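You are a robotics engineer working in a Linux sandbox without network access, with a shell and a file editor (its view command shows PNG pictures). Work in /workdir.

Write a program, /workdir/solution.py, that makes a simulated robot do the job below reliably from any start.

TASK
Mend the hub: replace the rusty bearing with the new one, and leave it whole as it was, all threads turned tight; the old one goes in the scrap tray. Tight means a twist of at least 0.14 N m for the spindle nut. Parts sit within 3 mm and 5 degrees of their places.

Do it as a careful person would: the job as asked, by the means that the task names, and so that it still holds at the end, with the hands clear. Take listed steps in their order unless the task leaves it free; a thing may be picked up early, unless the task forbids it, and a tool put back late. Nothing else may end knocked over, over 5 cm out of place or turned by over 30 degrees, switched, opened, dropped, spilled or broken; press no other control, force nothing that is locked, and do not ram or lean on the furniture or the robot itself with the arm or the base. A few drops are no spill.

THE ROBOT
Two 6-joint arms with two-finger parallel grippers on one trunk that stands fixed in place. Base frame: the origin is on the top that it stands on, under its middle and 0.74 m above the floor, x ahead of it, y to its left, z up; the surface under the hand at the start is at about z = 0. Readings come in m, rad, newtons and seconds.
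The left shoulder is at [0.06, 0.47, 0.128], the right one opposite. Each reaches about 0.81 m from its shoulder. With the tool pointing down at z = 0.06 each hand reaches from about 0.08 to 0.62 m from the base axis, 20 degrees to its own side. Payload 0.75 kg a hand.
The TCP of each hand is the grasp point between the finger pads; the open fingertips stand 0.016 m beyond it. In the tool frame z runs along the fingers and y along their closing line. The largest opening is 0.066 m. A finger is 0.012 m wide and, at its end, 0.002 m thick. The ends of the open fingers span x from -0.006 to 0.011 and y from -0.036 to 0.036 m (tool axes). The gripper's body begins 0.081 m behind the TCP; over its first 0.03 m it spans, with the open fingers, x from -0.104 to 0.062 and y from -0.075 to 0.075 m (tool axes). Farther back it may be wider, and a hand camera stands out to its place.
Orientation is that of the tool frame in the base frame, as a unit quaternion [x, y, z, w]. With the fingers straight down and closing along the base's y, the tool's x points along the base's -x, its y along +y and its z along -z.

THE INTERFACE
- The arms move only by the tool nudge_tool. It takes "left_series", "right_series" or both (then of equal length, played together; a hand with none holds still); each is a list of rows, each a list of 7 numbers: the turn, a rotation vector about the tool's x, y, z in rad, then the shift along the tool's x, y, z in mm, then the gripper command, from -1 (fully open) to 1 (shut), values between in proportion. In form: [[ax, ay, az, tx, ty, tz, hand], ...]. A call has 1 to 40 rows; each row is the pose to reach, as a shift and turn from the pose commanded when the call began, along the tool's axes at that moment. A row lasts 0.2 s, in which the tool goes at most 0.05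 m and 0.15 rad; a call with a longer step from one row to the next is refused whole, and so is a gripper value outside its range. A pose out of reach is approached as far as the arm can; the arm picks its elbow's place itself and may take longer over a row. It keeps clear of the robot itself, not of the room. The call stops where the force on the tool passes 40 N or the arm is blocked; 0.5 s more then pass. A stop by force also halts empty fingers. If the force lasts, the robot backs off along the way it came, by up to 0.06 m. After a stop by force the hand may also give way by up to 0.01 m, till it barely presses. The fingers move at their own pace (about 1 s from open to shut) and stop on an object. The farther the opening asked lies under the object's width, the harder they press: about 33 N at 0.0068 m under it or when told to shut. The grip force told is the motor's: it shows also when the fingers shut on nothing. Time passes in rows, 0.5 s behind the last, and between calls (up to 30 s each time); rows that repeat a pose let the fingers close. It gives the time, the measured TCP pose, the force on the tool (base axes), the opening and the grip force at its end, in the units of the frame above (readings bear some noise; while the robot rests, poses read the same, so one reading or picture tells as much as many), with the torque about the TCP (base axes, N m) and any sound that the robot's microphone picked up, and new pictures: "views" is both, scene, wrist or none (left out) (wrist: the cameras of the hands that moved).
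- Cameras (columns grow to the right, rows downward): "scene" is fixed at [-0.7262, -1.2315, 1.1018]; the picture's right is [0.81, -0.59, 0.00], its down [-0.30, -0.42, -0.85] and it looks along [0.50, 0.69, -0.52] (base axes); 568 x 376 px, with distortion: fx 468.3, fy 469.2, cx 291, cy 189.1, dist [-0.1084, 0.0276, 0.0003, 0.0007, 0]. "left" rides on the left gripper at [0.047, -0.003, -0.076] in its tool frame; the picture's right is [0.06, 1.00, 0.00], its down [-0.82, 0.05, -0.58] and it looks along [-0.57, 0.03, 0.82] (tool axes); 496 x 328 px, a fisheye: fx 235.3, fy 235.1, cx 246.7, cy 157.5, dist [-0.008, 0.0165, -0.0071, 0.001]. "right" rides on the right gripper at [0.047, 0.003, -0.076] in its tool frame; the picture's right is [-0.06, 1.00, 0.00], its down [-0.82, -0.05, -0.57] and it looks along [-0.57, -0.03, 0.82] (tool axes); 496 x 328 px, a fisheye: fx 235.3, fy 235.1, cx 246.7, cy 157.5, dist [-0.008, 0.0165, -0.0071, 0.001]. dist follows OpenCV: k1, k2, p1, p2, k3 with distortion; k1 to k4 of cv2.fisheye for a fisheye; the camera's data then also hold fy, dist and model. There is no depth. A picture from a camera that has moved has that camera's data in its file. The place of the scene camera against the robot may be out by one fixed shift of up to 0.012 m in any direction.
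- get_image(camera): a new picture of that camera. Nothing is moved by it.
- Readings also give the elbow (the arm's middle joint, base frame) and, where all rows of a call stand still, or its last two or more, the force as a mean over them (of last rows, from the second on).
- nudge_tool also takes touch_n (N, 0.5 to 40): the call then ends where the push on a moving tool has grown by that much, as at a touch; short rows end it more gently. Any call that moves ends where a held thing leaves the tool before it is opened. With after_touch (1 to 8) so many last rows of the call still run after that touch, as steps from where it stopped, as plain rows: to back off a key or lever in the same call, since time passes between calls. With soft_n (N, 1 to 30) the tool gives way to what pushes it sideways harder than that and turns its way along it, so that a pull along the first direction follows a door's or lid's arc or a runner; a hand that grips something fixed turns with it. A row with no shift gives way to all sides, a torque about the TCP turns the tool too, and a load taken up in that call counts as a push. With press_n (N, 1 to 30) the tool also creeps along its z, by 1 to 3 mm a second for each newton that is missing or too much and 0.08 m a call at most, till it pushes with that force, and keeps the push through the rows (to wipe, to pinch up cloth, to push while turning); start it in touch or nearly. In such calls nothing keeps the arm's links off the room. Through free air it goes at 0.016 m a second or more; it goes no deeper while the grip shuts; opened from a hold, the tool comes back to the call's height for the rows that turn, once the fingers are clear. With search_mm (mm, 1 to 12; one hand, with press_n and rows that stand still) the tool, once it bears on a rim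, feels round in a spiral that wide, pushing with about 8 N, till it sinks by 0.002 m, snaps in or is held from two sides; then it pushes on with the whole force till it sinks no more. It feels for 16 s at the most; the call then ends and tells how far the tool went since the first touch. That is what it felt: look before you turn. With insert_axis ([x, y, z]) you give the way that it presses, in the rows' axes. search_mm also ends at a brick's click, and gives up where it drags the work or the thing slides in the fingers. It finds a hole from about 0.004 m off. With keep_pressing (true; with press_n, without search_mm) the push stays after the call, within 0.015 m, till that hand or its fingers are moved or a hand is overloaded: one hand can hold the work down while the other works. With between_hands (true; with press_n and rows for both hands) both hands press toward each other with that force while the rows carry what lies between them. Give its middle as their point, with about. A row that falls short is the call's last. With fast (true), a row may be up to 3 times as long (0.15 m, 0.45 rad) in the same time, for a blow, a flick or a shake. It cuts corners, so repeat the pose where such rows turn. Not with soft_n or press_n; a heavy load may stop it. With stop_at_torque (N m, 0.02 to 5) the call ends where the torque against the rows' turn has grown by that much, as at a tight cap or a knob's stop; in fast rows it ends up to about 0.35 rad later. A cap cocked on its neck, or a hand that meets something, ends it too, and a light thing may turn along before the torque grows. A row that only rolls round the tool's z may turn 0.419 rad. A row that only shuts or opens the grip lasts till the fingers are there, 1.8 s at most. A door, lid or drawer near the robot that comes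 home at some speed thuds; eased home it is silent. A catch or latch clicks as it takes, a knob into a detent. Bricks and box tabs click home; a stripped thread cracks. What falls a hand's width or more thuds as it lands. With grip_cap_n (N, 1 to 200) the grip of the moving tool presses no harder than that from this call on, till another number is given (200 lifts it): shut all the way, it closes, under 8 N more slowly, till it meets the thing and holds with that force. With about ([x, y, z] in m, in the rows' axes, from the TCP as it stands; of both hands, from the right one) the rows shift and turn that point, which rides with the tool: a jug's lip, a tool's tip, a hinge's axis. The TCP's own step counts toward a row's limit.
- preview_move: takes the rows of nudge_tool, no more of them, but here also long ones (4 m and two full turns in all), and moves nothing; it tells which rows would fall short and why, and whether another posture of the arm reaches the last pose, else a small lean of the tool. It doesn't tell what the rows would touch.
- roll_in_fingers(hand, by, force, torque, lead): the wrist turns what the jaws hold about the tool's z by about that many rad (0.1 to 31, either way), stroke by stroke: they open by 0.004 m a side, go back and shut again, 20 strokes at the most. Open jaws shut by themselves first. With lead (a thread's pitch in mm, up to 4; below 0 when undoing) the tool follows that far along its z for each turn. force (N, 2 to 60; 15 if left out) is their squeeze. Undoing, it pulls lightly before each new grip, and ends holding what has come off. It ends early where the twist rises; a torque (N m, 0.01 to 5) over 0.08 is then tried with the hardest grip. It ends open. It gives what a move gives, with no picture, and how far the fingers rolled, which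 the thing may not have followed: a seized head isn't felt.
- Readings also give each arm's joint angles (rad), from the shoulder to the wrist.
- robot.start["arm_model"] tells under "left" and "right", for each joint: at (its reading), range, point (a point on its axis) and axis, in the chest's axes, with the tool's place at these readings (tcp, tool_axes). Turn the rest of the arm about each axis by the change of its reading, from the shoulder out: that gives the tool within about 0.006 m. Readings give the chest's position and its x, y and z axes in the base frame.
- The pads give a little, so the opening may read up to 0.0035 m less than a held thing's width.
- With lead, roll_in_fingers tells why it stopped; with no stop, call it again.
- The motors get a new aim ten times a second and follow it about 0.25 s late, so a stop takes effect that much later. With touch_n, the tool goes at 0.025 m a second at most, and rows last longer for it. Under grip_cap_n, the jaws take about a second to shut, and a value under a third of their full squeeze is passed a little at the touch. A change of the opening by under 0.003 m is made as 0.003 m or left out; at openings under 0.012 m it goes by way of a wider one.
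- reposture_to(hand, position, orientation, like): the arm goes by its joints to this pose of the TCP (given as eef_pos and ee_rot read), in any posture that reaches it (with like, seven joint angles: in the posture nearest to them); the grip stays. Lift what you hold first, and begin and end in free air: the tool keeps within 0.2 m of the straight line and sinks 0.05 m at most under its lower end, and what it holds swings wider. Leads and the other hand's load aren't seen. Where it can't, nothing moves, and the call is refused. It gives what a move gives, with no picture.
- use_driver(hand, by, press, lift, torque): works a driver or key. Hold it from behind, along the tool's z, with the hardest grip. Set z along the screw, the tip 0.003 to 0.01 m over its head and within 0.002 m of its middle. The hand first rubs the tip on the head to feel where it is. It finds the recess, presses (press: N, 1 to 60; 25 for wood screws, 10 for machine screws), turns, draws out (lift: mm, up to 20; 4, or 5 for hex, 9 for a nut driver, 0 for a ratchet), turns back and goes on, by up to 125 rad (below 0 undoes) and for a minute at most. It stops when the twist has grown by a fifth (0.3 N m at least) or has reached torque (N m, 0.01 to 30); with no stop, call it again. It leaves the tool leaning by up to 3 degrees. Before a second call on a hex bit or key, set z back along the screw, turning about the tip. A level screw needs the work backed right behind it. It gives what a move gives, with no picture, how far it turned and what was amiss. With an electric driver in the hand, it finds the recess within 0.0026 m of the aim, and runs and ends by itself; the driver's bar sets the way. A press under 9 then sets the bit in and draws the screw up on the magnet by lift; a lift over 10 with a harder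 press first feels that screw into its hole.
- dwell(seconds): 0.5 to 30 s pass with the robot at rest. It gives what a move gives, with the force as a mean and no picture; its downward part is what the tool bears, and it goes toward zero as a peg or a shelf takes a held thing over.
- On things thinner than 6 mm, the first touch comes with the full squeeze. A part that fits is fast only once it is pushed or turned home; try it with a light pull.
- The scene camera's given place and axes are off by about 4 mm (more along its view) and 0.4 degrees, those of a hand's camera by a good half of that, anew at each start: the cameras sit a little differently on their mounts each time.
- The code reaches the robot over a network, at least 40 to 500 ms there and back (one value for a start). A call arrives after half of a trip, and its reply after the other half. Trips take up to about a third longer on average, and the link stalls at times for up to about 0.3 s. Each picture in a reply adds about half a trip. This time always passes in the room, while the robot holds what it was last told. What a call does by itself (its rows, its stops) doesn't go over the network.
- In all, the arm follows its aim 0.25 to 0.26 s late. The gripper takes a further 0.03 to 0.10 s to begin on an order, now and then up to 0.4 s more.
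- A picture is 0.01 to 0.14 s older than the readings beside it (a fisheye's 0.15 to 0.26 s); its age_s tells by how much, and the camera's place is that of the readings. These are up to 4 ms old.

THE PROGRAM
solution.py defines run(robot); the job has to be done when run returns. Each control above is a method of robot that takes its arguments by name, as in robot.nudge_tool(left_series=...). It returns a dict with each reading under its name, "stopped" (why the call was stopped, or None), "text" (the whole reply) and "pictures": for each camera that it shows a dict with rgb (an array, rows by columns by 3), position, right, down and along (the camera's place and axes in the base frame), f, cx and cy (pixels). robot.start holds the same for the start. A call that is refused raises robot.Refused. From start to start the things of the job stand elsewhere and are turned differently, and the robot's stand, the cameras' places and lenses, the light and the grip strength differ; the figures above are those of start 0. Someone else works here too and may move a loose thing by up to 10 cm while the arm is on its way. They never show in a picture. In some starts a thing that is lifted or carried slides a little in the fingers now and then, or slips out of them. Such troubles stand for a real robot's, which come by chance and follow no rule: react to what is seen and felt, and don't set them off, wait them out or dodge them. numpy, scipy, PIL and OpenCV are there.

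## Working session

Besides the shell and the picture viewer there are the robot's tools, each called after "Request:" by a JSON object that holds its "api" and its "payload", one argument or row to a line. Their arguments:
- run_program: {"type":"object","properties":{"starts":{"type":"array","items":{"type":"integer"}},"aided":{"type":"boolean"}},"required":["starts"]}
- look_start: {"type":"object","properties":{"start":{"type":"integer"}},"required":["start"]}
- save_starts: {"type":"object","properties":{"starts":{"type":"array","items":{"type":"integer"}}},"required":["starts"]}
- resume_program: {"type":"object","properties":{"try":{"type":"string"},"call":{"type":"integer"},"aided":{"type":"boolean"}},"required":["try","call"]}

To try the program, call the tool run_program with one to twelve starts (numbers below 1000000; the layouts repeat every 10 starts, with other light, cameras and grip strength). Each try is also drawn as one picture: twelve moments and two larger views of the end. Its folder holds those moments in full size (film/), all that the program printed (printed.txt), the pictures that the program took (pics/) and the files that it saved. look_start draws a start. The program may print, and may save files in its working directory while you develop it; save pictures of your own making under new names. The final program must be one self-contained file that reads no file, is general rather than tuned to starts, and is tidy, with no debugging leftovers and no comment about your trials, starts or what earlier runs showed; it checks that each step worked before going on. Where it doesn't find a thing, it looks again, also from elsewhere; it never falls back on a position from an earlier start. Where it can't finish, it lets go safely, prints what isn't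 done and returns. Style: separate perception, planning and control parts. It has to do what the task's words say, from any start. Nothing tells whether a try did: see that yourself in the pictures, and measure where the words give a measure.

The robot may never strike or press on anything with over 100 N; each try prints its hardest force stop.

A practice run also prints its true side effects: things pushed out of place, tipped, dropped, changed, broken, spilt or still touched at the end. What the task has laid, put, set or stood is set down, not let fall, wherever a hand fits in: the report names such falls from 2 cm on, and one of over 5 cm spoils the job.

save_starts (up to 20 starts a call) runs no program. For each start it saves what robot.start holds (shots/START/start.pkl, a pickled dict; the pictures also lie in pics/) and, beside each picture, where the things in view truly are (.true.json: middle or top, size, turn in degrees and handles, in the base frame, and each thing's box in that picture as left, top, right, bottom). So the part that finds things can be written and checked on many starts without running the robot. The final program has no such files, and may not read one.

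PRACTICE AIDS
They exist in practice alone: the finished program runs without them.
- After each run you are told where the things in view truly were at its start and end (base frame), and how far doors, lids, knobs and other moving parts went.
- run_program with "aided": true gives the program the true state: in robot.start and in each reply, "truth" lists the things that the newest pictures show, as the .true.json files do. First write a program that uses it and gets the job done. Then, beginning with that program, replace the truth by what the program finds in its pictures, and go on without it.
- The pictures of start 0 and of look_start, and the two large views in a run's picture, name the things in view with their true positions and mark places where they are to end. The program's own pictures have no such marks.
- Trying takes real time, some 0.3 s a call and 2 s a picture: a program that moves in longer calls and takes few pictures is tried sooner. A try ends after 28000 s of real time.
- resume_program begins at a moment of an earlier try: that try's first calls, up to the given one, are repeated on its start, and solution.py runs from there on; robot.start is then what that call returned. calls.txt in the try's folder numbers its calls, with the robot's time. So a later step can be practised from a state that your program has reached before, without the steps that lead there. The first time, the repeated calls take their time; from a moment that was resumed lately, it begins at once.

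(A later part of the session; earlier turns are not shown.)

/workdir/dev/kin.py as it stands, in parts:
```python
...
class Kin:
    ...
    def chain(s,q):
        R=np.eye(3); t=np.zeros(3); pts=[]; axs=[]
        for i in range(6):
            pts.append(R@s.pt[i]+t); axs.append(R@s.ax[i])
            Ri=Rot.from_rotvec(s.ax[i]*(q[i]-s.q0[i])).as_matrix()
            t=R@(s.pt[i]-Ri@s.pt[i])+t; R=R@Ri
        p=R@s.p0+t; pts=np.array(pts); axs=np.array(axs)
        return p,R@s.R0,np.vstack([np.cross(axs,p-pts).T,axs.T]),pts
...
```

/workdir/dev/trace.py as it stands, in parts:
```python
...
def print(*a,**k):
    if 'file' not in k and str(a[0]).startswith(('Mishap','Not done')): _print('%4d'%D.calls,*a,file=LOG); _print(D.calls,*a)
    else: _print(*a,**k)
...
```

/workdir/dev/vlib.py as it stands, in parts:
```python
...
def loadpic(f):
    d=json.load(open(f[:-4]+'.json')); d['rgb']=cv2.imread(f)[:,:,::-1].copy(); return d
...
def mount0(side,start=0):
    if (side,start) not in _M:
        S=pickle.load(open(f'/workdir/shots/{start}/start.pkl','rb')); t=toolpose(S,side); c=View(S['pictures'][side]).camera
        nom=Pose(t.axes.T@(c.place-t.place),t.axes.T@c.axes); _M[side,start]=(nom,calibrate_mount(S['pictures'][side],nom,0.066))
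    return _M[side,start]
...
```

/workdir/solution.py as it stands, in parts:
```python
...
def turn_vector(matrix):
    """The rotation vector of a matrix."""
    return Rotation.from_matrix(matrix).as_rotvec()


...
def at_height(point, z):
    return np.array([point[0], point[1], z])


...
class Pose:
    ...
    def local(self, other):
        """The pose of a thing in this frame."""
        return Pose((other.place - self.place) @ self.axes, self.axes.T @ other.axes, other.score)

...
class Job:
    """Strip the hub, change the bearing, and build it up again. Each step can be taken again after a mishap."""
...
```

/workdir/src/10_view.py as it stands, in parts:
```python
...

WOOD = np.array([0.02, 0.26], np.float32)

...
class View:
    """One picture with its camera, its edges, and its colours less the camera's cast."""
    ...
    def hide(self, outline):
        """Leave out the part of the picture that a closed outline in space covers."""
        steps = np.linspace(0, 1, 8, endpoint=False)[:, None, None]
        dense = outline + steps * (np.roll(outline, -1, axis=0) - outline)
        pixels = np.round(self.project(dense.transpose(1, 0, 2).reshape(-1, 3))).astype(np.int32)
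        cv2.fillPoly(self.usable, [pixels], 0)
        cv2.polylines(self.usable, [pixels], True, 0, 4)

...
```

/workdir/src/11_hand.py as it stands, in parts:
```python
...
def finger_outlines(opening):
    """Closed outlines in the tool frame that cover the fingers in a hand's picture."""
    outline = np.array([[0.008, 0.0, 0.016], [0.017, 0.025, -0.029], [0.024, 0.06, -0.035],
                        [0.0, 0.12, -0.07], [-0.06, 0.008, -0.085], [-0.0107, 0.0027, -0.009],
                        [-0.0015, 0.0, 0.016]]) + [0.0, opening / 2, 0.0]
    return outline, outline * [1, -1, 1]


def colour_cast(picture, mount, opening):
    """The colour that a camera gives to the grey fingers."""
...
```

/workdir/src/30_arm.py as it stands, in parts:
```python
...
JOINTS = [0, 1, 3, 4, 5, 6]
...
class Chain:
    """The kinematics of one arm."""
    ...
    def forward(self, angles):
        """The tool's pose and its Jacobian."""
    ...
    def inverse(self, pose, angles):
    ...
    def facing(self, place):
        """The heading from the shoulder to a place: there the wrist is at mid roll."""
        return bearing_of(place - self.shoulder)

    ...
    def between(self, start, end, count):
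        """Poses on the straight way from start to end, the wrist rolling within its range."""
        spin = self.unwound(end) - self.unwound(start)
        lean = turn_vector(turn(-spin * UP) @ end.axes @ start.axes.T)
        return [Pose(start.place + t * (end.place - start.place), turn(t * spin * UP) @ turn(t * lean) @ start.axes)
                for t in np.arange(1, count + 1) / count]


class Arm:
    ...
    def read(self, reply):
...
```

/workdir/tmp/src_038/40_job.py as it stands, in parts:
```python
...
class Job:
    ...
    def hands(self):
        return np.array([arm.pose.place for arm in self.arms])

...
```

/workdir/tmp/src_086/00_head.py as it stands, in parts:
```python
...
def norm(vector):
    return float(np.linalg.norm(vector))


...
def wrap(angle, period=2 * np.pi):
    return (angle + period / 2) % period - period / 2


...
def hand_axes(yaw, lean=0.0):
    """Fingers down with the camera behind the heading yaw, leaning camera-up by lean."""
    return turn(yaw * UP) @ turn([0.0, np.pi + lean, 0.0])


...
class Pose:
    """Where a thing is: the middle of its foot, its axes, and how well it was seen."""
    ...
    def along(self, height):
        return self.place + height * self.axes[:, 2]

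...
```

```bash
cd /workdir && cat > tmp/t3.py <<'E'
exec(open('dev/vlib.py').read())
import re
seen={}
for d in sorted(glob.glob('runs/*_start*'))+sorted(glob.glob('shots/*')):
    n=int(re.findall(r'(\d+)$',d)[0])
    if n not in seen and os.path.exists(d+'/pics/000_left.png') and ('shots' in d or os.path.exists(d+'/state_00.pkl')): seen[n]=d
rows=[]
for n,d in sorted(seen.items()):
    for side in ('left','right'):
        p=loadpic(f'{d}/pics/000_{side}.png'); nom,m=mount0(side)
        cast=colour_cast(p,m,0.066); v=View(p,m,cast)
        for o in finger_outlines(.066): v.hide(o)
        woody=(np.abs(v.chroma-WOOD)<[.14,.16]).all(2)&(v.usable>0)
        wood=np.median(v.chroma[woody],0)
        lap=np.percentile(v.tensor[...,0][v.usable>0],[30,99])**.5
        rows.append([n,side=='left',*cast,*wood,np.median(v.bright[woody]),woody.sum(),*lap])
R=np.array(rows,float); print(len(R))
for name,c in (('cast',R[:,2:4]),('wood',R[:,4:6]),('bright',R[:,[6]]),('n',R[:,7:8]),('grain/edge',R[:,8:])):
    print(name,np.percentile(c,[0,1,5,25,50,75,95,99,100],axis=0).T)
for k in (2,3,6): print(R[np.argsort(R[:,k])[[0,1,2,-2,-1]]])
print(R[np.argsort(R[:,8])[-4:]])
E
python3 tmp/t3.py
```

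```text
240
cast [[-0.0775  0.0857  0.1195  0.1616  0.1842  0.2057  0.2393  0.2505  0.2805]
 [-0.0674  0.007   0.0327  0.051   0.0657  0.0818  0.103   0.1172  0.1608]]
wood [[-0.036  -0.0307 -0.0208  0.0043  0.0184  0.057   0.0685  0.0769  0.0812]
 [ 0.1523  0.1667  0.1846  0.2091  0.2256  0.2403  0.2663  0.2772  0.2813]]
bright [[ 96.4578 100.2823 104.5145 115.3301 124.6638 136.5896 157.7518 171.173  175.5506]]
n [[27886.   29290.17 33075.95 42646.   55959.5  63134.25 69761.3  70826.85 72938.  ]]
grain/edge [[ 0.8137  0.8693  0.9426  1.1565  1.2995  1.4199  1.5593  1.688   1.7509]
 [17.2987 18.8883 22.0266 27.7877 31.9327 38.019  49.2673 53.8598 55.3993]]
[[   80.         1.        -0.0775    -0.0674     0.0684     0.2224   161.1583 49906.         1.2543    46.189 ]
 [   20.         1.         0.0803     0.0349     0.0587     0.2325   157.6864 43819.         1.3141    51.5918]
 [    5.         1.         0.0842     0.033      0.0628     0.2105   132.2233 38668.         1.0439    43.308 ]
 [ 1039.         0.         0.2539     0.1259     0.0237     0.2277   153.8885 47469.         1.7372    43.3833]
 [   33.         0.         0.2805     0.114     -0.0214     0.2042   131.1329 57088.         1.264     22.9567]]
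[[   80.         1.        -0.0775    -0.0674     0.0684     0.2224   161.1583 49906.         1.2543    46.189 ]
 [   54.         1.         0.1113    -0.0052     0.0579     0.2432   116.3922 30993.         1.1685    41.6527]
 [ 1004.         1.         0.107      0.0016     0.0528     0.2278   108.7818 31541.         1.0052    43.622 ]
 [ 1039.         0.         0.2539     0.1259     0.0237     0.2277   153.8885 47469.         1.7372    43.3833]
 [ 1038.         0.         0.2244     0.1608     0.0107     0.208    136.4484 57918.         1.3836    33.2657]]
[[   34.         1.         0.1541     0.0187     0.0347     0.2231    96.4578 32093.         0.8602    36.3637]
 [   74.         1.         0.1657     0.0585     0.0617     0.2617    99.3825 34422.         0.8137    31.1869]
 [   54.         0.         0.1836     0.0414     0.0044     0.2321    99.9923 65509.         1.1118    26.3619]
 [   63.         0.         0.2157     0.0795    -0.0322     0.1695   174.9382 55260.         1.5251    29.4963]
 [ 1012.         1.         0.1426     0.0518     0.0003     0.2009   175.5506 61048.         1.5254    31.9466]]
[[    8.         0.         0.2131     0.1022     0.0113     0.2323   130.0788 67586.         1.6601    35.3505]
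 [ 1016.         0.         0.1892     0.0568     0.0087     0.2269   132.9429 63171.         1.7059    36.1621]
 [ 1039.         0.         0.2539     0.1259     0.0237     0.2277   153.8885 47469.         1.7372    43.3833]
 [   71.         0.         0.1438     0.11       0.019      0.1975   148.7266 62092.         1.7509    32.6099]]
```

```bash
cd /workdir && cat dev/sab.py; for s in 74 77 79 82; do echo == $s; grep -n "Mishap\|SAB\|=== TROUBLE\|!!" runs/086_start$s/trace.txt | cut -c1-150 | head -24; done
```

```text
# ===== deliberate drops, to practise the recoveries (development only) =====
def sab_key(robot): return '%.3f'%robot.start['left_eef_pos'][1]+'%.3f'%robot.start['right_eef_pos'][2]
def arm_sabotage(cfg,robot):
    """cfg: mean = rows between drops of small parts; hub = [(nth carry, row, side)]; first = rows to the first drop"""
    if not cfg: return
    globals()['TRIES']=cfg.get('tries',4)
    rng=np.random.default_rng(int(robot.start['pictures']['scene']['rgb'].sum())%100000+cfg.get('seed',0))
    st=dict(air=False,left=cfg.get('first',int(rng.integers(1,2*cfg.get('mean',10**6)))),calm=False,hubrows=None,n=0)
    def flag(owner,name,before=None,after=None):
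        f=getattr(owner,name)
        def g(self,*a,**k):
            if before: before(self)
            r=f(self,*a,**k)
            if after: after(self)
            return r
        setattr(owner,name,g)
    flag(Hand,'draw_up',after=lambda h: st.update(air=h.load.part.name in cfg.get('parts',NAMES)))
    flag(Arm,'lower',before=lambda h: st.update(air=False))
    flag(Job,'recover',before=lambda j: st.update(calm=True))
    flag(Job,'attempt',after=lambda j: st.update(calm=False))
    def hub_on(c):
        st['n']+=1; st['hubrows']=None
        for nth,row,side in cfg.get('hub',[]):
            if nth==st['n']: st['hubrows']=[row,side]
    flag(HubCarrier,'lift',after=hub_on)
    inner=send
    def drop(rows,arm,k,what):
        for a in rows: rows[a]=[list(r) for r in rows[a][:k+2]]
        for r in rows[arm][k:]: r[6]=float(np.clip(1-2*(arm.opening+0.02)/FULL_OPENING,-1,1))
        inner(rows)
        for a in rows: a.anchor()
        inner({arm:[[0.0]*6+[rows[arm][-1][6]]]*4}); inner({arm:[[0.0]*6+[1.0]]*2})
        t=[t for t in D.spy.get_image(camera='scene').get('truth',[]) if t['name']==NAMES[what] and 'centre' in t]
        both('   SAB',D.calls,what,arm.side,'hand',mm(arm.pose.place-D.job.bench.axis),'->',*[(mm(np.subtract(x['centre'],D.job.bench.axis)).round().tolist(),x['tilt']) for x in t])
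        arm.stopped='SAB'
        return False
    def sent(rows,**o):
        n=len(next(iter(rows.values())))
        if st['hubrows'] and len(rows)==2 and len(D.job.carrier.holding())==2:
            k,side=st['hubrows']
            if k<n: st['hubrows']=None; return drop(dict(rows),D.job.hands[side],k,'hub')
            st['hubrows'][0]-=n
        for arm in rows:
            if arm.load and st['air'] and not st['calm'] and not o and len(rows)==1 and arm.jaw>0:
                if st['left']<n:
                    k=st['left']; st['left']=int(rng.integers(1,2*cfg['mean'])); st['air']=False
                    return drop(dict(rows),arm,k,arm.load.part.name)
                st['left']-=n
        return inner(rows,**o)
    globals()['send']=sent
== 74
40:  43     !! None heard: pop
173: 179     !! stopped in row 3 (left hand): it sank and bears again, or is held from two sides; the commanded pose is now the measured one the left 
322:   SAB 356 rusty bearing left hand [-55.8 193.3  47.9] -> ([-58.0, 190.0, 12.0], 0)
323: 356 Mishap: the left arm was stopped: SAB.
416:   SAB 454 spacer left hand [  0.5  -4.5 167.2] -> ([1.0, -3.0, 75.0], 0)
417: 454 Mishap: the left arm was stopped: SAB.
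598:   SAB 629 washer left hand [ -0.6   5.  153.7] -> ([2.0, 1.0, 119.0], 48)
599: 629 Mishap: the left arm was stopped: SAB.
627: 659 Mishap: the fingers do not find the washer.
689: 751 Mishap: the washer is not to be seen.
743: 831 Mishap: the washer is not to be seen.
803: 923 Mishap: the washer is not to be seen.
804:=== TROUBLE 17 923 no more tries
== 77
40:  41     !! None heard: pop
149: 143     !! None heard: thud
151:   SAB 146 nut left hand [-107.2  110.3   38.6] -> ([-106.0, 110.0, 8.0], 0)
152: 146 Mishap: the left arm was stopped on its way: SAB.
326: 340    !! None heard: thud
328:   SAB 343 rusty bearing left hand [ 38.5 271.4 185. ] -> ([39.0, 272.0, 12.0], 0)
329: 343 Mishap: the left arm was stopped on its way: SAB.
375:   SAB 397 new bearing right hand [ 0.3  1.3 99.4] -> ([-0.0, -2.0, 62.0], 15)
376: 397 Mishap: the right arm was stopped: SAB.
424: 452     !! stopped in row 3 (left hand): it sank and bears again, or is held from two sides; the commanded pose is now the measured one the left 
455: 472     !! None heard: thud
457:   SAB 475 spacer left hand [ -4.8   9.5 170.9] -> ([-172.0, 4.0, 12.0], 90)
458: 475 Mishap: the left arm was stopped on its way: SAB.
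490: 523 Mishap: the left hand does not get to its place.
510: 562 Mishap: the left hand does not get to its place.
528: 583 Mishap: the spacer is not where it was.
542: 604 Mishap: the left hand does not get to its place.
543:=== TROUBLE 14 604 no more tries
== 79
40:  39     !! None heard: pop
150:   SAB 140 nut left hand [-10.3  28.3 162.7] -> ([-90.0, 150.0, 8.0], 0)
151: 140 Mishap: the left arm was stopped on its way: SAB.
339: 369    !! None heard: thud
340:   SAB 372 rusty bearing left hand [ 54.7 112.7 174.6] ->
341: 372 Mishap: the left arm was stopped on its way: SAB.
395: 472 Mishap: the rusty bearing is not to be seen.
453: 583 Mishap: the rusty bearing is not to be seen.
511: 694 Mishap: the rusty bearing is not to be seen.
573: 812 Mishap: the rusty bearing is not to be seen.
574:=== TROUBLE 12 812 no more tries
== 82
40:  44     !! None heard: pop
189:   SAB 192 washer left hand [-26.4 101.1 158.2] -> ([-22.0, 119.0, 2.0], 180)
190: 192 Mishap: the left arm was stopped on its way: SAB.
366: 399     !! stopped in row 5 (left hand): the held thing left the tool; the commanded pose is now the measured one
367: 399 Mishap: the left arm was stopped on its way: stopped in row 5 (left hand): the held thing left the tool; the commanded pose is now the measur
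451: 485     !! None heard: thud
454:   SAB 488 spacer left hand [  0.4  -2.5 161.1] -> ([28.0, 369.0, 13.0], 90)
455: 488 Mishap: the left arm was stopped: SAB.
487: 538 Mishap: the left hand does not get to its place.
501: 559 Mishap: the left hand does not get to its place.
515: 580 Mishap: the left hand does not get to its place.
529: 601 Mishap: the left hand does not get to its place.
530:=== TROUBLE 14 601 no more tries
```

```bash
cd /workdir && sed -i 's/WOOD = np.array(\[0.02, 0.26\]/WOOD = np.array([0.03, 0.25]/' src/10_view.py && sed -n 455,543p runs/086_start77/trace.txt | cut -c1-200 | head -90
```

```text
 472     !! None heard: thud
 475     W bearing spacer [-0.033, 0.054, 0.012] tilt 90 yaw -128.0 was [-0.029, 0.16, 0.032] 166.0
   SAB 475 spacer left hand [ -4.8   9.5 170.9] -> ([-172.0, 4.0, 12.0], 90)
 475 Mishap: the left arm was stopped on its way: SAB.
 475  > recover spacer
 477   > locate spacer
 477    > examine spacer (P([139.4  50.5  71. ] tilt 0.0 yaw 0 s0.00) P([139.4  50.5  81. ] til 0.01 0.005
 481     . settle n1  l [132.6  28.5 199.1] off[ 0.4 -1.2 -0. ] F[  3. -14.   3.] Tz0.02 w0.0660
 482     ~ fit pic 482 P([139.3  48.8   0. ] tilt 0.2 yaw 0 s0.42) 
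 486     . settle n1  l [146.6  71.7 199.8] off[-0.1  0.5  0.7] F[-0.  0. -8.] Tz0.03 w0.0660
 487     ~ fit pic 487 P([138.5  48.7  -0. ] tilt 0.2 yaw 0 s0.45) 
 487     ~ fit_twice pic 487 P([144.5  50.3  71. ] tilt 0.2 yaw -0 s0.20) 
 487    < examine P([144.5  50.3  71. ] tilt 0.2 yaw -0 s0.20)
 487    > feel_seat left spacer
 491     . settle n1  l [139.3  47.  160.4] off[-0.6 -1.   0.4] F[-4. 15. -3.] Tz0.02 w0.0660
 492     . settle n1  l [141.   47.8  94.5] off[ 1.1 -0.2  1.5] F[ 0. -3.  6.] Tz0.00 w0.0660
 493     . jaws n1  l [139.9  48.   92. ] off[-0.  0. -1.] F[ 0. -5.  8.] Tz-0.01 w0.0178
 494     . jaws n1  l [140.1  47.9  91.8] off[ 0.2 -0.1 -1.2] F[ 1. -6.  2.] Tz-0.03 w0.0660
 495    < feel_seat P([139.4  50.5  61. ] tilt 0.0 yaw 0 s0.00)
 495    > survey
 505    < survey (   )
 505    ~ find_upright pic 505 P([-30.5  63.1   0. ] tilt 0.0 yaw 0 s0.32) aring spacer d[ 3.5 10.1  2. ] t90 y-129.0
 505    > find_changes (   ) spacer arr
 505    < find_changes ([-45.0, 55.0, 0.0] [240.0, -55.0, 0.0] [200.0, 350.0, 0.0] [155.0, 350.0, 0.0])
 505    > examine spacer (P([-45.  55.   0.] tilt 0.0 yaw 0 s0.00) P([-59.5  55.   11.7] tilt 9 0.02 0.012
 509     . settle n1  l [-160.4   92.9   72.1] off[ 0.1 -1.4  2.1] F[-2. -2.  5.] Tz-0.02 w0.0660
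 514     . settle n1  l [-135.9  131.4   71. ] off[ 3.1 -1.3  1. ] F[-1. -2.  5.] Tz0.01 w0.0660
 515     ~ fit_twice pic 515 P([-44.4  60.1  10.3] tilt 89.9 yaw 141 s0.48) aring spacer d[-10.4   7.1  12.3] t90 y-129.0
 515    < examine P([-44.4  60.1  10.3] tilt 89.9 yaw 141 s0.48)
 515  > mount spacer
 515   > fetch spacer
 515    > take spacer
 515     > reach_for spacer
 515      > grasp left spacer P([-44.4  60.1  10.3] tilt 89.9 yaw 141 s0.48) 0.043 ()
 515      < grasp (-3.848 0.3)
 523 Mishap: the left hand does not get to its place.
 523  > recover spacer
 526   > locate spacer
 526    > examine spacer (P([-33.4  50.7  -1.4] tilt 0.0 yaw 0 s0.00) P([-47.9  50.7  10.3] til 0.02 0.012
 534    > survey
 544    < survey (   )
 544    ~ find_upright pic 544 P([191.3  93.3   0. ] tilt 0.0 yaw -0 s0.32) 
 544    > find_changes (   ) spacer arr
 544    < find_changes ([-45.0, 55.0, 0.0] [240.0, -60.0, 0.0] [200.0, 355.0, 0.0] [165.0, 375.0, 0.0])
 544    > examine spacer (P([-45.  55.   0.] tilt 0.0 yaw 0 s0.00) P([-59.5  55.   11.7] tilt 9 0.02 0.012
 548     . settle n1  l [-159.3   92.9   71.5] off[ 1.2 -1.4  1.5] F[-1. -1.  6.] Tz0.03 w0.0660
 553     . settle n1  l [-137.5  132.3   72.1] off[ 1.5 -0.4  2.1] F[-1. -2.  6.] Tz0.03 w0.0660
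 554     ~ fit_twice pic 554 P([-42.8  58.9   8. ] tilt 89.6 yaw -35 s0.50) aring spacer d[-8.8  5.9 10. ] t90 y-129.0
 554    < examine P([-42.8  58.9   8. ] tilt 89.6 yaw -35 s0.50)
 554  > mount spacer
 554   > fetch spacer
 554    > take spacer
 554     > reach_for spacer
 554      > grasp left spacer P([-42.8  58.9   8. ] tilt 89.6 yaw -35 s0.50) 0.043 (arr)
 554      < grasp (-3.815 -0.35)
 562 Mishap: the left hand does not get to its place.
 562  > recover spacer
 565   > locate spacer
 565    > examine spacer (P([-31.4  49.8  -3.7] tilt 0.0 yaw 0 s0.00) P([-45.9  49.8   8. ] til 0.02 0.012
 569     . settle n1  l [-148.8   85.1   66.3] off[-0.7 -0.1  0. ] F[ 6. 11.  1.] Tz-0.05 w0.0660
 574     . settle n1  l [-127.3  124.1   68.1] off[ 0.7 -0.2  1.8] F[-2. -3.  6.] Tz0.04 w0.0660
 575     ~ fit_twice pic 575 P([-41.6  59.9   7.6] tilt 90.0 yaw 133 s0.56) aring spacer d[-7.6  6.9  9.6] t90 y-129.0
 575    < examine P([-41.6  59.9   7.6] tilt 90.0 yaw 133 s0.56)
 575  > mount spacer
 575   > fetch spacer
 575    > take spacer
 575     > reach_for spacer
 575      > grasp left spacer P([-41.6  59.9   7.6] tilt 90.0 yaw 133 s0.56) 0.043 (arr arr)
 575      < grasp (-0.677 -0.75)
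 580      . settle n2  l [-33.4  54.2  73.8] off[ 0.9  0.5 -0.1] F[-1.  1.  5.] Tz0.16 w0.0660
 581      ~ fit pic 581 P([-59.8  79.4   5.2] tilt 89.9 yaw 135 s0.42) 
 582      . settle n1  l [-52.3  72.4  36.3] off[ 0.6 -0.8  0.2] F[-1. -1.  4.] Tz0.22 w0.0430
 583      ~ fit pic 583 P([-59.1  76.3   5.9] tilt 89.9 yaw -35 s0.14) 
 583 Mishap: the spacer is not where it was.
 583  > recover spacer
 586   > locate spacer
 586    > examine spacer (P([-30.3  50.8  -4.2] tilt 0.0 yaw 0 s0.00) P([-44.8  50.8   7.5] til 0.02 0.012
 590     . settle n1  l [-133.   112.4   67.3] off[ 1.  -2.6  1.5] F[-1. -2.  5.] Tz0.04 w0.0660
 595     . settle n1  l [-103.3  146.9   67.3] off[ 1.2 -0.7  1.5] F[-2. -1.  6.] Tz0.06 w0.0660
 596     ~ fit_twice pic 596 P([-40.7  56.8   5.2] tilt 89.7 yaw -33 s0.56) aring spacer d[-6.7  3.8  7.2] t90 y-129.0
 596    < examine P([-40.7  56.8   5.2] tilt 89.7 yaw -33 s0.56)
 596  > mount spacer
 596   > fetch spacer
 596    > take spacer
 596     > reach_for spacer
 596      > grasp left spacer P([-40.7  56.8   5.2] tilt 89.7 yaw -33 s0.56) 0.043 (arr arr arr)
 596      < grasp (-0.6461 0.3)
 604 Mishap: the left hand does not get to its place.
=== TROUBLE 14 604 no more tries
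```

```bash
cd /workdir && sed -n 455,502p runs/086_start82/trace.txt | cut -c1-200; python3 -c "
import pickle
S=pickle.load(open('shots/0/start.pkl','rb'))
m=S['arm_model']['left']
for k in m: print(k,m[k])
"
```

```text
 488 Mishap: the left arm was stopped: SAB.
 488  > recover spacer
 491   > locate spacer
 491    > examine spacer (P([155.3  45.9  71. ] tilt 0.0 yaw 0 s0.00) P([155.3  45.9  81. ] til 0.01 0.005
 495     . settle n1  l [142.8  26.9 199.7] off[-0.7 -0.4  0.6] F[-3. 13. -6.] Tz-0.04 w0.0660
 496     ~ fit pic 496 P([156.   43.4  -0.4] tilt 0.4 yaw -0 s0.57) 
 500     . settle n1  l [166.1  64.7 199.4] off[-0.9  0.2  0.3] F[-2.  9. -4.] Tz0.00 w0.0660
 501     ~ fit pic 501 P([154.   45.6  -0.1] tilt 0.0 yaw -0 s0.53) 
 501     ~ fit_twice pic 501 P([144.1  49.1  91. ] tilt 0.1 yaw 0 s0.20) 
 501    < examine P([144.1  49.1  91. ] tilt 0.1 yaw 0 s0.20)
 501    > feel_seat left spacer
 505     . settle n1  l [154.3  43.7 159.4] off[-1.5  0.2 -0.6] F[-2. 12. -4.] Tz0.04 w0.0660
 507     . settle n2  l [157.2  44.5  92.2] off[ 1.   1.4 -1. ] F[-0. -1.  6.] Tz-0.05 w0.0660
 508     . jaws n1  l [156.2  43.9  91.3] off[-0.   0.8 -1.9] F[ 0. -5.  6.] Tz0.02 w0.0181
 509     . jaws n1  l [157.4  44.4  91.3] off[ 1.2  1.3 -1.9] F[0. 1. 2.] Tz-0.01 w0.0655
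 510    < feel_seat P([155.3  45.9  61. ] tilt 0.0 yaw 0 s0.00)
 510    > survey
 520    < survey (   )
 520    ~ find_upright pic 520 P([211. -98.   0.] tilt 0.0 yaw -0 s0.31) 
 520    > find_changes (   ) spacer arr
 520    < find_changes ([190.0, 410.0, 0.0] [95.0, -90.0, 0.0] [85.0, -140.0, 0.0] [175.0, 195.0, 0.0])
 520    > examine spacer (P([190. 410.   0.] tilt 0.0 yaw 0 s0.00) P([175.5 410.   11.7] tilt 9 0.02 0.012
 524     . settle n1  l [188.7 388.2  67.7] off[0.3 1.7 0. ] F[ 0. -1.  5.] Tz0.04 w0.0655
 529     . settle n1  l [206.9 426.7  68.2] off[0.  0.3 0.5] F[ 2. -1.  6.] Tz0.06 w0.0655
 530     ~ fit_twice pic 530 P([171.6 402.5   8.7] tilt 89.5 yaw -134 s0.70) aring spacer d[-11.4 -12.5   9.7] t90 y-41.0
 530    < examine P([171.6 402.5   8.7] tilt 89.5 yaw -134 s0.70)
 530  > mount spacer
 530   > fetch spacer
 530    > take spacer
 530     > reach_for spacer
 530      > grasp left spacer P([171.6 402.5   8.7] tilt 89.5 yaw -134 s0.70) 0.043 ()
 530      < grasp (-2.385 -0.75)
 538 Mishap: the left hand does not get to its place.
 538  > recover spacer
 541   > locate spacer
 541    > examine spacer (P([182.1 412.5  -3.3] tilt 0.0 yaw 0 s0.00) P([167.6 412.5   8.4] til 0.02 0.012
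 545     . settle n1  l [181.9 388.4  66.9] off[ 1.5 -0.6  2.5] F[ 1. -1.  6.] Tz0.01 w0.0655
 550     . settle n1  l [200.5 428.7  65.3] off[ 1.4 -0.1  0.9] F[ 1. -1.  5.] Tz0.07 w0.0655
 551     ~ fit_twice pic 551 P([171.9 402.4   7.5] tilt 88.9 yaw -138 s0.70) aring spacer d[-11.1 -12.6   8.5] t90 y-41.0
 551    < examine P([171.9 402.4   7.5] tilt 88.9 yaw -138 s0.70)
 551  > mount spacer
 551   > fetch spacer
 551    > take spacer
 551     > reach_for spacer
 551      > grasp left spacer P([171.9 402.4   7.5] tilt 88.9 yaw -138 s0.70) 0.043 (arr)
 551      < grasp (0.7776 0.6)
 559 Mishap: the left hand does not get to its place.
 559  > recover spacer
at [0.63984, -0.16371, 0.00017, 1.53257, 0.00035, 1.77954, 0.63844]
range [[-3.05433, 3.05433], [-1.81514, 1.22173], [0.0, 0.0], [0.03491, 3.10669], [-3.05433, 3.05433], [-1.8326, 2.19911], [-3.05433, 3.05433]]
point [[0.06, 0.47, -0.048], [0.06, 0.47, 0.0], [0.06, 0.47, 0.0], [0.0679, 0.4641, 0.3057], [0.2251, 0.3471, 0.3459], [0.3037, 0.2886, 0.3659], [0.3031, 0.289, 0.2612]]
axis [[0.0, 0.0, -1.0], [0.5971, 0.8022, 0.0], [0.0, 0.0, 0.0], [0.5971, 0.8022, 0.0], [-0.7859, 0.5849, -0.2006], [0.5971, 0.8021, -0.0004], [0.0056, -0.0038, 1.0]]
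slides [False, False, False, False, False, False, False]
tcp [0.3026, 0.2894, 0.1662]
tool_axes [[-1.0, 0.0007, 0.0048], [0.0007, 1.0, 0.0037], [-0.0048, 0.0038, -1.0]]
```

```bash
cd /workdir && sed -n 516,523p runs/086_start77/calls.txt | cut -c1-330; sed -n 531,538p runs/086_start82/calls.txt | cut -c1-330; cat dev/trace.py | head -120
```

```text
516 1036.6 s nudge_tool
517 1038.1 s nudge_tool
518 1039.2 s nudge_tool
519 1040.1 s nudge_tool
520 1041.1 s nudge_tool
521 1042.1 s nudge_tool
522 1043.1 s nudge_tool
523 1044.1 s nudge_tool
531 1077.9 s nudge_tool
532 1081.3 s nudge_tool
533 1084.7 s nudge_tool
534 1086.1 s nudge_tool
535 1087.1 s nudge_tool
536 1088.0 s nudge_tool
537 1089.0 s nudge_tool
538 1090.0 s nudge_tool


# ===== development tracing (not part of the final program) =====
import pickle, io, base64, zlib, traceback, functools, json
np.set_printoptions(precision=4, suppress=True, linewidth=220)
class D:
    calls=0; looks=0; truth={}; job=None; last=None; log=[]; depth=0; pic=None; wrench=[]
def mm(v): return np.round(np.asarray(v)*1000,1)
LOG=open('trace.txt','w',buffering=1)
def say(*a): print('%4d'%D.calls,' '*D.depth,*a,file=LOG)
def both(*a): print(*a); print(*a,file=LOG)
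D.known={}
def watch():
    for n,t in D.truth.items():
        o=D.known.get(n)
        if o is None or norm(np.subtract(t['centre'],o['centre']))>0.0015 or abs(t['tilt']-o['tilt'])>2 or ('hub' in n or 'tray' in n) and abs(wrap(t['yaw']-o['yaw'],360))>1.5:
            if o is not None: say('W',n,t['centre'],'tilt',t['tilt'],'yaw',t['yaw'],'was',o['centre'],o['yaw'])
            D.known[n]=t
class Spy:
    def __init__(s,robot): s.robot=robot; s.start=robot.start; s.Refused=robot.Refused
    def __getattr__(s,name):
        f=getattr(s.robot,name)
        def call(**kw):
            r=f(**kw); D.calls+=1
            if r.get('truth') and r.get('pictures'): D.truth={t['name']:t for t in r['truth'] if 'centre' in t}; watch()
            if r.get('pictures'): D.pic=D.calls
            ex=[l for l in r['text'].split('\n') if not l.startswith(('left','right','chest','time')) and 'stops so' not in l and not l.startswith('stopped') and l.strip()]
            if name!='get_image' and (ex or r['stopped']): say('!!',r['stopped'],*[e[:260] for e in ex])
            return r
        return call
class _P(pickle.Pickler):
    def persistent_id(s,o):
        if isinstance(o,Spy): return 'robot'
        if isinstance(o,type) and globals().get(o.__name__) is o and o.__module__==Pose.__module__: return o.__name__
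        if isinstance(o,Part): return [k for k,v in globals().items() if v is o][0]
class _U(pickle.Unpickler):
    def persistent_load(s,k): return D.spy if k=='robot' else globals()[k]
NAMES={'cap':'red grease cap','nut':'spindle nut','washer':'spindle washer','outer bearing':'small outer bearing','hub':'four-stud hub','spacer':'bearing spacer','rusty bearing':'rusty bearing','new bearing':'new bearing'}
def brief(x):
    if isinstance(x,Pose): return 'P(%s tilt %.1f yaw %.0f s%.2f)'%(mm(x.place),np.degrees(min(x.tilt,np.pi-x.tilt)),np.degrees(x.yaw),x.score)
    if isinstance(x,Part): return x.name
    if isinstance(x,Arm): return x.side
    if isinstance(x,np.ndarray): return str(mm(x).tolist()) if x.size<8 else 'arr'
    if isinstance(x,(float,np.floating)): return '%.4g'%x
    if isinstance(x,(tuple,list)): return '('+' '.join(brief(v) for v in x[:4])+')'
    if isinstance(x,dict): return '{'+' '.join(brief(k)+':'+brief(v) for k,v in x.items())+'}'
    if isinstance(x,(View,Shape,Part)): return ''
    return str(x)
def state(a): return '%s %s off%s F%s Tz%.2f w%.4f'%(a.side[0],mm(a.pose.place),mm(a.pose.place-a.aim.place),a.force.round(0),a.torque[2],a.opening)
def near_truth(p):
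    out=[]
    for n,t in D.truth.items():
        foot=np.array(t['centre'])-[0,0,t['size'][2]/2]
        if norm(foot-p.place)<0.022 and 'tray' not in n: out.append('%s d%s t%s y%s'%(n[-12:],mm(p.place-foot),t['tilt'],t['yaw']))
    return ' | '.join(out)
def traced(owner,name,kind):
    f=owner[name] if isinstance(owner,dict) else getattr(owner,name)
    @functools.wraps(f)
    def g(*a,**k):
        if kind=='job': say('>',name,*[brief(x)[:70] for x in a[1:]]); D.depth+=1
        if kind=='fit': D.fitting=getattr(D,'fitting',0)+1
        c0=D.calls
        try: r=f(*a,**k)
        finally:
            if kind=='job': D.depth-=1
            if kind=='fit': D.fitting-=1
        if kind=='job' and r is not None: say('<',name,brief(r))
        if kind=='arm': say('.',name,'n%d'%(D.calls-c0),brief(r) if r is not None else '',state(a[0]))
        if kind=='both': say('.',name,'n%d'%(D.calls-c0),brief(r) if r is not None else '',*[state(x) for x in D.job.hands])
        if kind=='step' and (len(a[0])>1 or max(norm(x.aim.place-x.pose.place) for x in a[0])<0.06) and a[1]<0.0045: say('  ..',*[state(x) for x in a[0]])
        if kind=='fit' and not D.fitting:
            p=best_of(r) if isinstance(r,list) else r
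            if isinstance(p,Pose):
                say('~',name,'pic',D.pic,brief(p),near_truth(p))
                if name=='fit_twice': D.log.append(dict(pic=None,name=name,pics=[v.call for v in a[0]],cameras=[vars(v.camera) for v in a[0]],usables=[np.packbits(v.usable>0) for v in a[0]],pose=vars(p),part=a[1].name,guesses=[vars(g) for g in a[2]],args=a[3:],truth=D.truth.get(NAMES[a[1].name])))
                if isinstance(a[0],View): D.log.append(dict(pic=D.pic,name=name,camera=vars(a[0].camera),pose=vars(p),args=[(vars(x) if isinstance(x,(Pose,Shape)) else x.name if isinstance(x,Part) else x) for x in a[1:] if not isinstance(x,np.ndarray)],usable=np.packbits(a[0].usable>0)))
        return r
    if isinstance(owner,dict): owner[name]=g
    else: setattr(owner,name,g)
QUIET={'look_for','over_spindle','check_hold','load_height','holds','between_pads','steps','travel','carry','move','grip','places','foot','holding','way_to','lift','nearest','hand_for','attempt','examine_at','free_hands','let_down','clear','stop','release','sight','approach'}
for _c in (Hand,HubCarrier,Scout,Job):
    for _n,_f in list(vars(_c).items()):
        if callable(_f) and not _n.startswith('_') and _n not in QUIET and not _n.endswith('_looks'): traced(_c,_n,'job')
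traced(globals(),'find_changes','job'); traced(HubCarrier,'carry','both'); traced(HubCarrier,'lift','both'); traced(HubCarrier,'grip','job'); traced(Planner,'grasp','job')
for _n in('unscrew','spin_hub','hook_on','tighten','screw_on','press_on','slide_on'): traced(globals(),_n,'job')
_print=print
def print(*a,**k):
    if 'file' not in k and str(a[0]).startswith(('Mishap','Not done')): _print('%4d'%D.calls,*a,file=LOG); _print(D.calls,*a)
    else: _print(*a,**k)
for _n in('settle','lower','jaws','roll','feel_down'): traced(Arm,_n,'arm')
for _n in('fit','fit_hub','fit_fixture','find_capped_hub','find_upright','find_tray','fit_twice','fit_held'): traced(globals(),_n,'fit')
traced(globals(),'lead_together','step')
_look=Arm.look
def look(self):
    v=_look(self); v.call=D.looks; D.looks+=1; return v
Arm.look=look
def go(job,first):
    try:
        for i,(words,step,part) in enumerate(job.steps()):
            if i<first: continue
            if i>LAST: break
            with open('state_%02d.pkl'%i,'wb') as f: _P(f).dump((i,D.calls,job))
            print('=== step',i,'after call',D.calls,words,file=LOG)
            job.attempt(step,part)
        else: job.stop()
        both('=== finished',D.calls)
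    except Trouble as t:
        both('=== TROUBLE',i,D.calls,t); job.stop()
    except Exception: both('=== CRASH',traceback.format_exc())
    finally: pickle.dump(D.log,open('fits.pkl','wb'))
def run(robot):
    D.spy=Spy(robot); first=0
    arm_sabotage(SAB.get('*') or SAB.get(sab_key(robot)),robot)
    if RESUME:
        first,D.calls,job=_U(io.BytesIO(zlib.decompress(base64.b64decode(RESUME)))).load()
    else: job=Job(D.spy)
    if not hasattr(job,'first_yaw'): job.first_yaw=job.bench.places[HUB].yaw
    D.job=job; go(job,first)
```

```bash
cd /workdir && cat > tmp/t4.py <<'E'
for f in sorted(__import__('glob').glob('src/*.py')): exec(open(f).read())
import pickle
np.set_printoptions(precision=3,suppress=True,linewidth=200)
S=pickle.load(open('shots/0/start.pkl','rb'))
ch=Chain(S['arm_model']['left'],Pose(np.array(S['chest position']),np.transpose(S['chest axes'])))
rng=np.array(S['arm_model']['left']['range'])[JOINTS]; print(rng.T)
def ik(pl,yaw,lean):
    g=Pose(np.array(pl),hand_axes(yaw,lean)); a=ch.zero
    for p in ch.between(ch.forward(a)[0],g,12): a=ch.inverse(p,a)
    t=ch.forward(a)[0]
    print(pl,yaw,lean,a,'margin',np.minimum(a-rng[:,0],rng[:,1]-a).min().round(2),'err',round(norm(t.place-g.place),4),'roll',round(wrap(yaw-ch.facing(g.along(-.2))),2))
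ik([-.044,.06,.07],-3.848,.3); ik([-.044,.06,.07],-3.815,-.35); ik([-.044,.06,.07],-.677,-.75); ik([-.041,.057,.07],-.646,.3)
ik([.172,.402,.07],-2.385,-.75); ik([.172,.402,.07],.7776,.6); ik([.172,.402,.07],.7776,0); ik([.172,.402,.07],-2.385,0); ik([.172,.402,.07],-2.385,.6);ik([.172,.402,.07],.7776,-.75)
E
python3 tmp/t4.py; grep "< grasp" runs/086_start82/trace.txt | tail -4; sed -n 1,200p src/41_fit.py
```

```text
[[-3.054 -1.815  0.035 -3.054 -1.833 -3.054]
 [ 3.054  1.222  3.107  3.054  2.199  3.054]]
[-0.044, 0.06, 0.07] -3.848 0.3 [ 1.952  0.263  1.798 -0.338  1.008 -1.726] margin 0.96 err 0.0 roll -1.9
[-0.044, 0.06, 0.07] -3.815 -0.35 [ 1.682  0.431  1.543  0.3    1.368 -2.225] margin 0.79 err 0.0 roll -2.13
[-0.044, 0.06, 0.07] -0.677 -0.75 [ 2.145  0.304  1.91  -0.894  1.053  1.982] margin 0.91 err 0.0 roll 1.47
[-0.041, 0.057, 0.07] -0.646 0.3 [1.69  0.416 1.557 0.267 1.332 0.958] margin 0.81 err 0.0 roll 1.04
[0.172, 0.402, 0.07] -2.385 -0.75 [-0.12  -0.177  2.559  0.422  1.417 -2.715] margin 0.34 err 0.0 roll -2.51
[0.172, 0.402, 0.07] 0.7776 0.6 [-0.058 -0.305  2.593  0.392  1.348  0.534] margin 0.51 err 0.0 roll 0.72
[0.172, 0.402, 0.07] 0.7776 0 [ 0.544 -0.667  2.689  0.001  1.121  1.321] margin 0.42 err 0.0 roll 1.32
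[0.172, 0.402, 0.07] -2.385 0 [ 0.546 -0.668  2.689 -0.001  1.121 -1.839] margin 0.42 err 0.0 roll -1.84
[0.172, 0.402, 0.07] -2.385 0.6 [ 1.368 -0.483  2.724 -0.525  1.287 -0.768] margin 0.38 err 0.0 roll -1.02
[0.172, 0.402, 0.07] 0.7776 -0.75 [ 1.478 -0.347  2.712 -0.571  1.349  2.551] margin 0.39 err 0.0 roll 2.26
 530      < grasp (-2.385 -0.75)
 551      < grasp (0.7776 0.6)
 572      < grasp (0.7693 -0.75)
 593      < grasp (-2.372 0.6)


TIGHT = 0.42
THREAD_TOP = 0.119
NEARLY_OFF = THREAD_TOP - 0.0025
PITCH = 0.0015
NUT_OPENING = 0.045


def grip_nut(hand, foot, yaw):
    foot = hand.bench.axis + np.clip(foot, NUT.seat, THREAD_TOP) * UP
    hand.settle(Pose(foot + (NUT.grip + FINGER_REACH) * UP, hand_axes(yaw)), 0.0016)
    hand.grip(NUT, Pose(foot, turn((yaw + np.pi / 2) * UP)))


def go_back(hand, angle):
    """Open on the nut and turn back for the next stroke."""
    hand.load = None
    hand.jaws(NUT_OPENING)
    hand.roll(angle)


def unscrew(hand):
    """Undo the nut by half turns, till it follows a light pull."""
    shape = with_tubes(NUT.shape, [*SPINDLE_TUBES, (0.0226, 0.026, 0.072, 0.112)], NUT.seat)
    hand.set_jaws(FULL_OPENING)
    hand.travel(hand.over_spindle(0.145), 0.002)
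    nut = fit(hand.look(), shape, hand.bench.places[NUT], 0.004, 0.008)
    if nut.score < SEEN:
        raise Trouble("the nut is not to be seen")
    foot = NUT.seat if nut.place[2] < NUT.seat + 0.003 else nut.place[2]
    yaw = squared(NUT, steadied(nut), hand.chain.facing(nut.place) - np.pi / 2)
    hand.set_jaws(NUT_OPENING)
    hand.move(Pose(hand.pose.place, hand_axes(yaw)))
    for stroke in range(24):
        grip_nut(hand, foot, yaw)
        if not stroke and foot > NEARLY_OFF and hand.comes_free():
            return
        if not hand.roll(np.pi, stop_at_torque=0.4 if foot > NEARLY_OFF else 1.0):
            raise Trouble("the nut does not turn")
        foot += PITCH / 2
        if foot > NEARLY_OFF and hand.comes_free():
            return
        go_back(hand, -np.pi)
    raise Trouble("the nut does not come off")


def tighten(hand):
    """Turn on in small steps; True once the twist is well above what counts as tight."""
    start = hand.pose.place
    for step in range(30):
        hand.roll(-0.015)
        if apart(hand.pose.place, start) > 0.003 or step > 8 and hand.torque[2] < 0.17:
            return False
        if hand.torque[2] > TIGHT:
            return True
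    return False


def screw_on(hand):
    """Run the nut down by half turns till the twist rises, then tighten it from a fresh grip."""
    first = hand.chain.facing(hand.bench.axis) + np.pi / 2
    hand.bring_over(SPINDLE_TOP + 0.006, first)
    hand.slide_down(THREAD_TOP)
    for stroke in range(1, 22):
        running = hand.roll(-np.pi, 0.4 if stroke < 9 else 0.05, stop_at_torque=0.17) and hand.torque[2] < 0.2
        yaw = hand.chain.unwound(hand.pose)
        back = first - yaw - wrap(first - yaw, np.pi / 3)
        go_back(hand, back)
        grip_nut(hand, THREAD_TOP - stroke * PITCH / 2, yaw + back)
        if not running and tighten(hand):
            hand.let_go()
            return
        if stroke < 4:
            hand.lead(hand.aim.shifted(-0.002 * UP), 0.002)
    raise Trouble("the nut does not get tight")


def press_on(hand):
    """Set the cap on the hub and press till it snaps in."""
    hand.bring_over(SPINDLE_TOP + 0.006)
    hand.slide_down(CAP.seat + 0.004, 0.014)
    for _ in range(18):
        if "snap" in hand.heard or not hand.lead(hand.aim.shifted(-0.002 * UP), 0.002):
            break
    if "snap" not in hand.heard:
        raise Trouble("the cap does not snap in")
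    hand.let_go()


def spin_hub(hand, angle):
    """Turn the hub on its bearings, by its barrel."""
    hand.settle(hand.over_spindle(HUB.seat + HUB.height - 0.009), 0.001, 0.01)
    hand.jaws(0.0)
    hand.roll(angle, 0.03)
    hand.ease()
    hand.jaws(FULL_OPENING)


def hook_on(hand):
    """Hang the washer's low side over the spindle's tip and draw it across: flat, it would tip in the fingers."""
    axis, yaw = hand.bench.axis, hand.chain.facing(hand.bench.axis)

    def over(out, height):
        return hand.load.hand_over(axis + out * heading(yaw) + (SPINDLE_TOP + height) * UP, yaw, -0.2)

    hand.travel(over(-0.0025, 0.008), 0.002)
    hand.gauge()
    hand.settle(over(-0.0025, 0.004), 0.0006)
    for out, height in ((-0.002, -0.004), (0.002, -0.008), (0.0, -0.012)):
        hand.lead(over(out, height), 0.002)


def slide_on(hand):
    """Put a ring over the spindle and lower it to its seat."""
    part = hand.load.part
    if part is WASHER:
        hook_on(hand)
    else:
        hand.bring_over(SPINDLE_TOP + 0.007)
    if part is FRESH:
        hand.settle(hand.load.hand_over(hand.bench.axis + 0.068 * UP, hand_yaw(hand.aim.axes)), 0.0006, 0.008)
    if part is OUTER:
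        hand.slide_down(HUB.seat + HUB.height + 0.0025 - part.grip, 0.0)
    else:
        hand.slide_down(part.seat)
    hand.let_go(0.005 if part in (WASHER, OUTER) else 0.016)
```

```bash
cd /workdir && cat dev/exp.py; cat > tmp/x1.py <<'E'
def run(robot):
    job=Job(robot); h=job.hands[0]
    for pl,yaw,lean in (([-.044,.06,.07],-3.848,.3),([-.044,.06,.07],-.677,-.75),([-.041,.057,.07],-.646,.3),([.172,.402,.07],-2.385,-.75),([.172,.402,.07],.7776,.6),([.172,.402,.07],.7776,0),([.172,.402,.02],.7776,0),([.172,.402,.02],-2.385,0),([.15,.2,.02],0,0)):
        g=Pose(np.array(pl),hand_axes(yaw,lean)); up=Pose(at_height(g.place,.2),g.axes)
        steps=[h.command.local(p) for p in (*h.chain.between(h.pose,up,4),g)]
        r=robot.preview_move(left_series=[[*turn_vector(s.axes).tolist(),*(1000*s.place).tolist(),-1] for s in steps])
        print(pl,yaw,lean,[k for k in r if not k.startswith(('left','right'))],r['stopped'],'\n   ',r['text'][:700])
E
cat src/*.py tmp/x1.py > solution.py
```

```text
"""exp.py RUN STEP FILE : program = src + trace + FILE (defines exp(job)); job state from step STEP, arms re-read from robot.start"""
import sys,glob,base64,zlib
src=''.join(open(f).read() for f in sorted(glob.glob('/workdir/src/*.py'))); a=sys.argv[1:]
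resume=base64.b64encode(zlib.compress(open(f'/workdir/runs/{a[0]}/state_{int(a[1]):02d}.pkl','rb').read())).decode()
src+=open('/workdir/dev/trace.py').read()+f'\nRESUME={resume!r}\nLAST=99\n'+open(a[2]).read()+'''
def truth(*words,cam='scene'):
    p=D.spy.get_image(camera=cam)
    for t in p.get('truth',[]):
        if 'centre' in t and any(w in t['name'] for w in words): both('   T',t['name'],t['centre'],'tilt',t['tilt'],'yaw',t['yaw'])
def run(robot):
    D.spy=Spy(robot)
    first,D.calls,job=_U(io.BytesIO(zlib.decompress(base64.b64decode(RESUME)))).load()
    D.job=job
    for a in job.hands:
        a.read(robot.start); a.anchor(); a.jaw=1.0 if robot.start[a.side+'_grasp_force']>10 else float(np.clip(1-2*a.opening/FULL_OPENING,-1,1))
    try: exp(job)
    except Exception: both('=== CRASH',traceback.format_exc()[-300:])
    pickle.dump(D.log,open('fits.pkl','wb'))
'''
open('/workdir/solution.py','w').write(src); compile(src,'s','exec')
```

Request:
{"api": "run_program", "payload": {
  "starts": [0],
  "aided": true
}}

```text
start 0: the program ran to its end; ended at 3 s after 9 calls; force stops 0; side effects: none; picture: runs/089_start0/film.png
truly, at the start (base frame, m): new bearing middle [0.151, -0.19, 0.008], turned 143.0 degrees; four-stud hub middle [0.14, 0.05, 0.076], turned -90.0 degrees; red grease cap middle [0.14, 0.05, 0.125], turned -90.0 degrees; scrap tray top [0.054, 0.26, 0.004], turned -103.0 degrees; hub leaflet middle [0.447, 0.123, 0.133], turned -99.0 degrees; scrap tray middle [0.054, 0.26, 0.014], turned -103.0 degrees
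truly, at the end (base frame, m): new bearing middle [0.151, -0.19, 0.008], turned 143.0 degrees; four-stud hub middle [0.14, 0.05, 0.076], turned -90.0 degrees; red grease cap middle [0.14, 0.05, 0.125], turned -90.0 degrees; scrap tray top [0.054, 0.26, 0.004], turned -103.0 degrees; hub leaflet middle [0.447, 0.123, 0.133], turned -99.0 degrees; scrap tray middle [0.054, 0.26, 0.014], turned -103.0 degrees
[-0.044, 0.06, 0.07] -3.848 0.3 ['stopped', 'text', 'truth', 'pictures'] None 
    left hand would fall short: row 4, 5 (row 4: the arm would meet the robot's body; short by 0.095 m and 4.765 rad; another posture of the arm reaches the last pose)
[-0.044, 0.06, 0.07] -0.677 -0.75 ['stopped', 'text', 'every row is in reach', 'truth', 'pictures'] None 
    every row is in reach
[-0.041, 0.057, 0.07] -0.646 0.3 ['stopped', 'text', 'truth', 'pictures'] None 
    left hand would fall short: row 4, 5 (row 4: the arm would meet the robot's body; short by 0.037 m and 0.07 rad; no clear posture reaches the last pose from here; it does with the tool turned by [-0.506, -0.087, 0.105] rad about the base axes)
[0.172, 0.402, 0.07] -2.385 -0.75 ['stopped', 'text', 'truth', 'pictures'] None 
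    left hand would fall short: row 5 (row 5: the arm would meet the robot's body; short by 0.032 m and 0.0 rad; no clear posture reaches the last pose from here)
[0.172, 0.402, 0.07] 0.7776 0.6 ['stopped', 'text', 'truth', 'pictures'] None 
    left hand would fall short: row 5 (row 5: the arm would meet the robot's body; short by 0.03 m and 0.0 rad; no clear posture reaches the last pose from here)
[0.172, 0.402, 0.07] 0.7776 0 ['stopped', 'text', 'truth', 'pictures'] None 
    left hand would fall short: row 5 (row 5: the arm would meet the robot's body; short by 0.031 m and 0.0 rad; no clear posture reaches the last pose from here)
[0.172, 0.402, 0.02] 0.7776 0 ['stopped', 'text', 'truth', 'pictures'] None 
    left hand would fall short: row 5 (row 5: the arm would meet the robot's body; short by 0.082 m and 0.0 rad; no clear posture reaches the last pose from here)
[0.172, 0.402, 0.02] -2.385 0 ['stopped', 'text', 'truth', 'pictures'] None 
    left hand would fall short: row 5 (row 5: the arm would meet the robot's body; short by 0.08 m and 0.0 rad; no clear posture reaches the last pose from here)
[0.15, 0.2, 0.02] 0 0 ['stopped', 'text', 'every row is in reach', 'truth', 'pictures'] None 
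    every row is in reach
```

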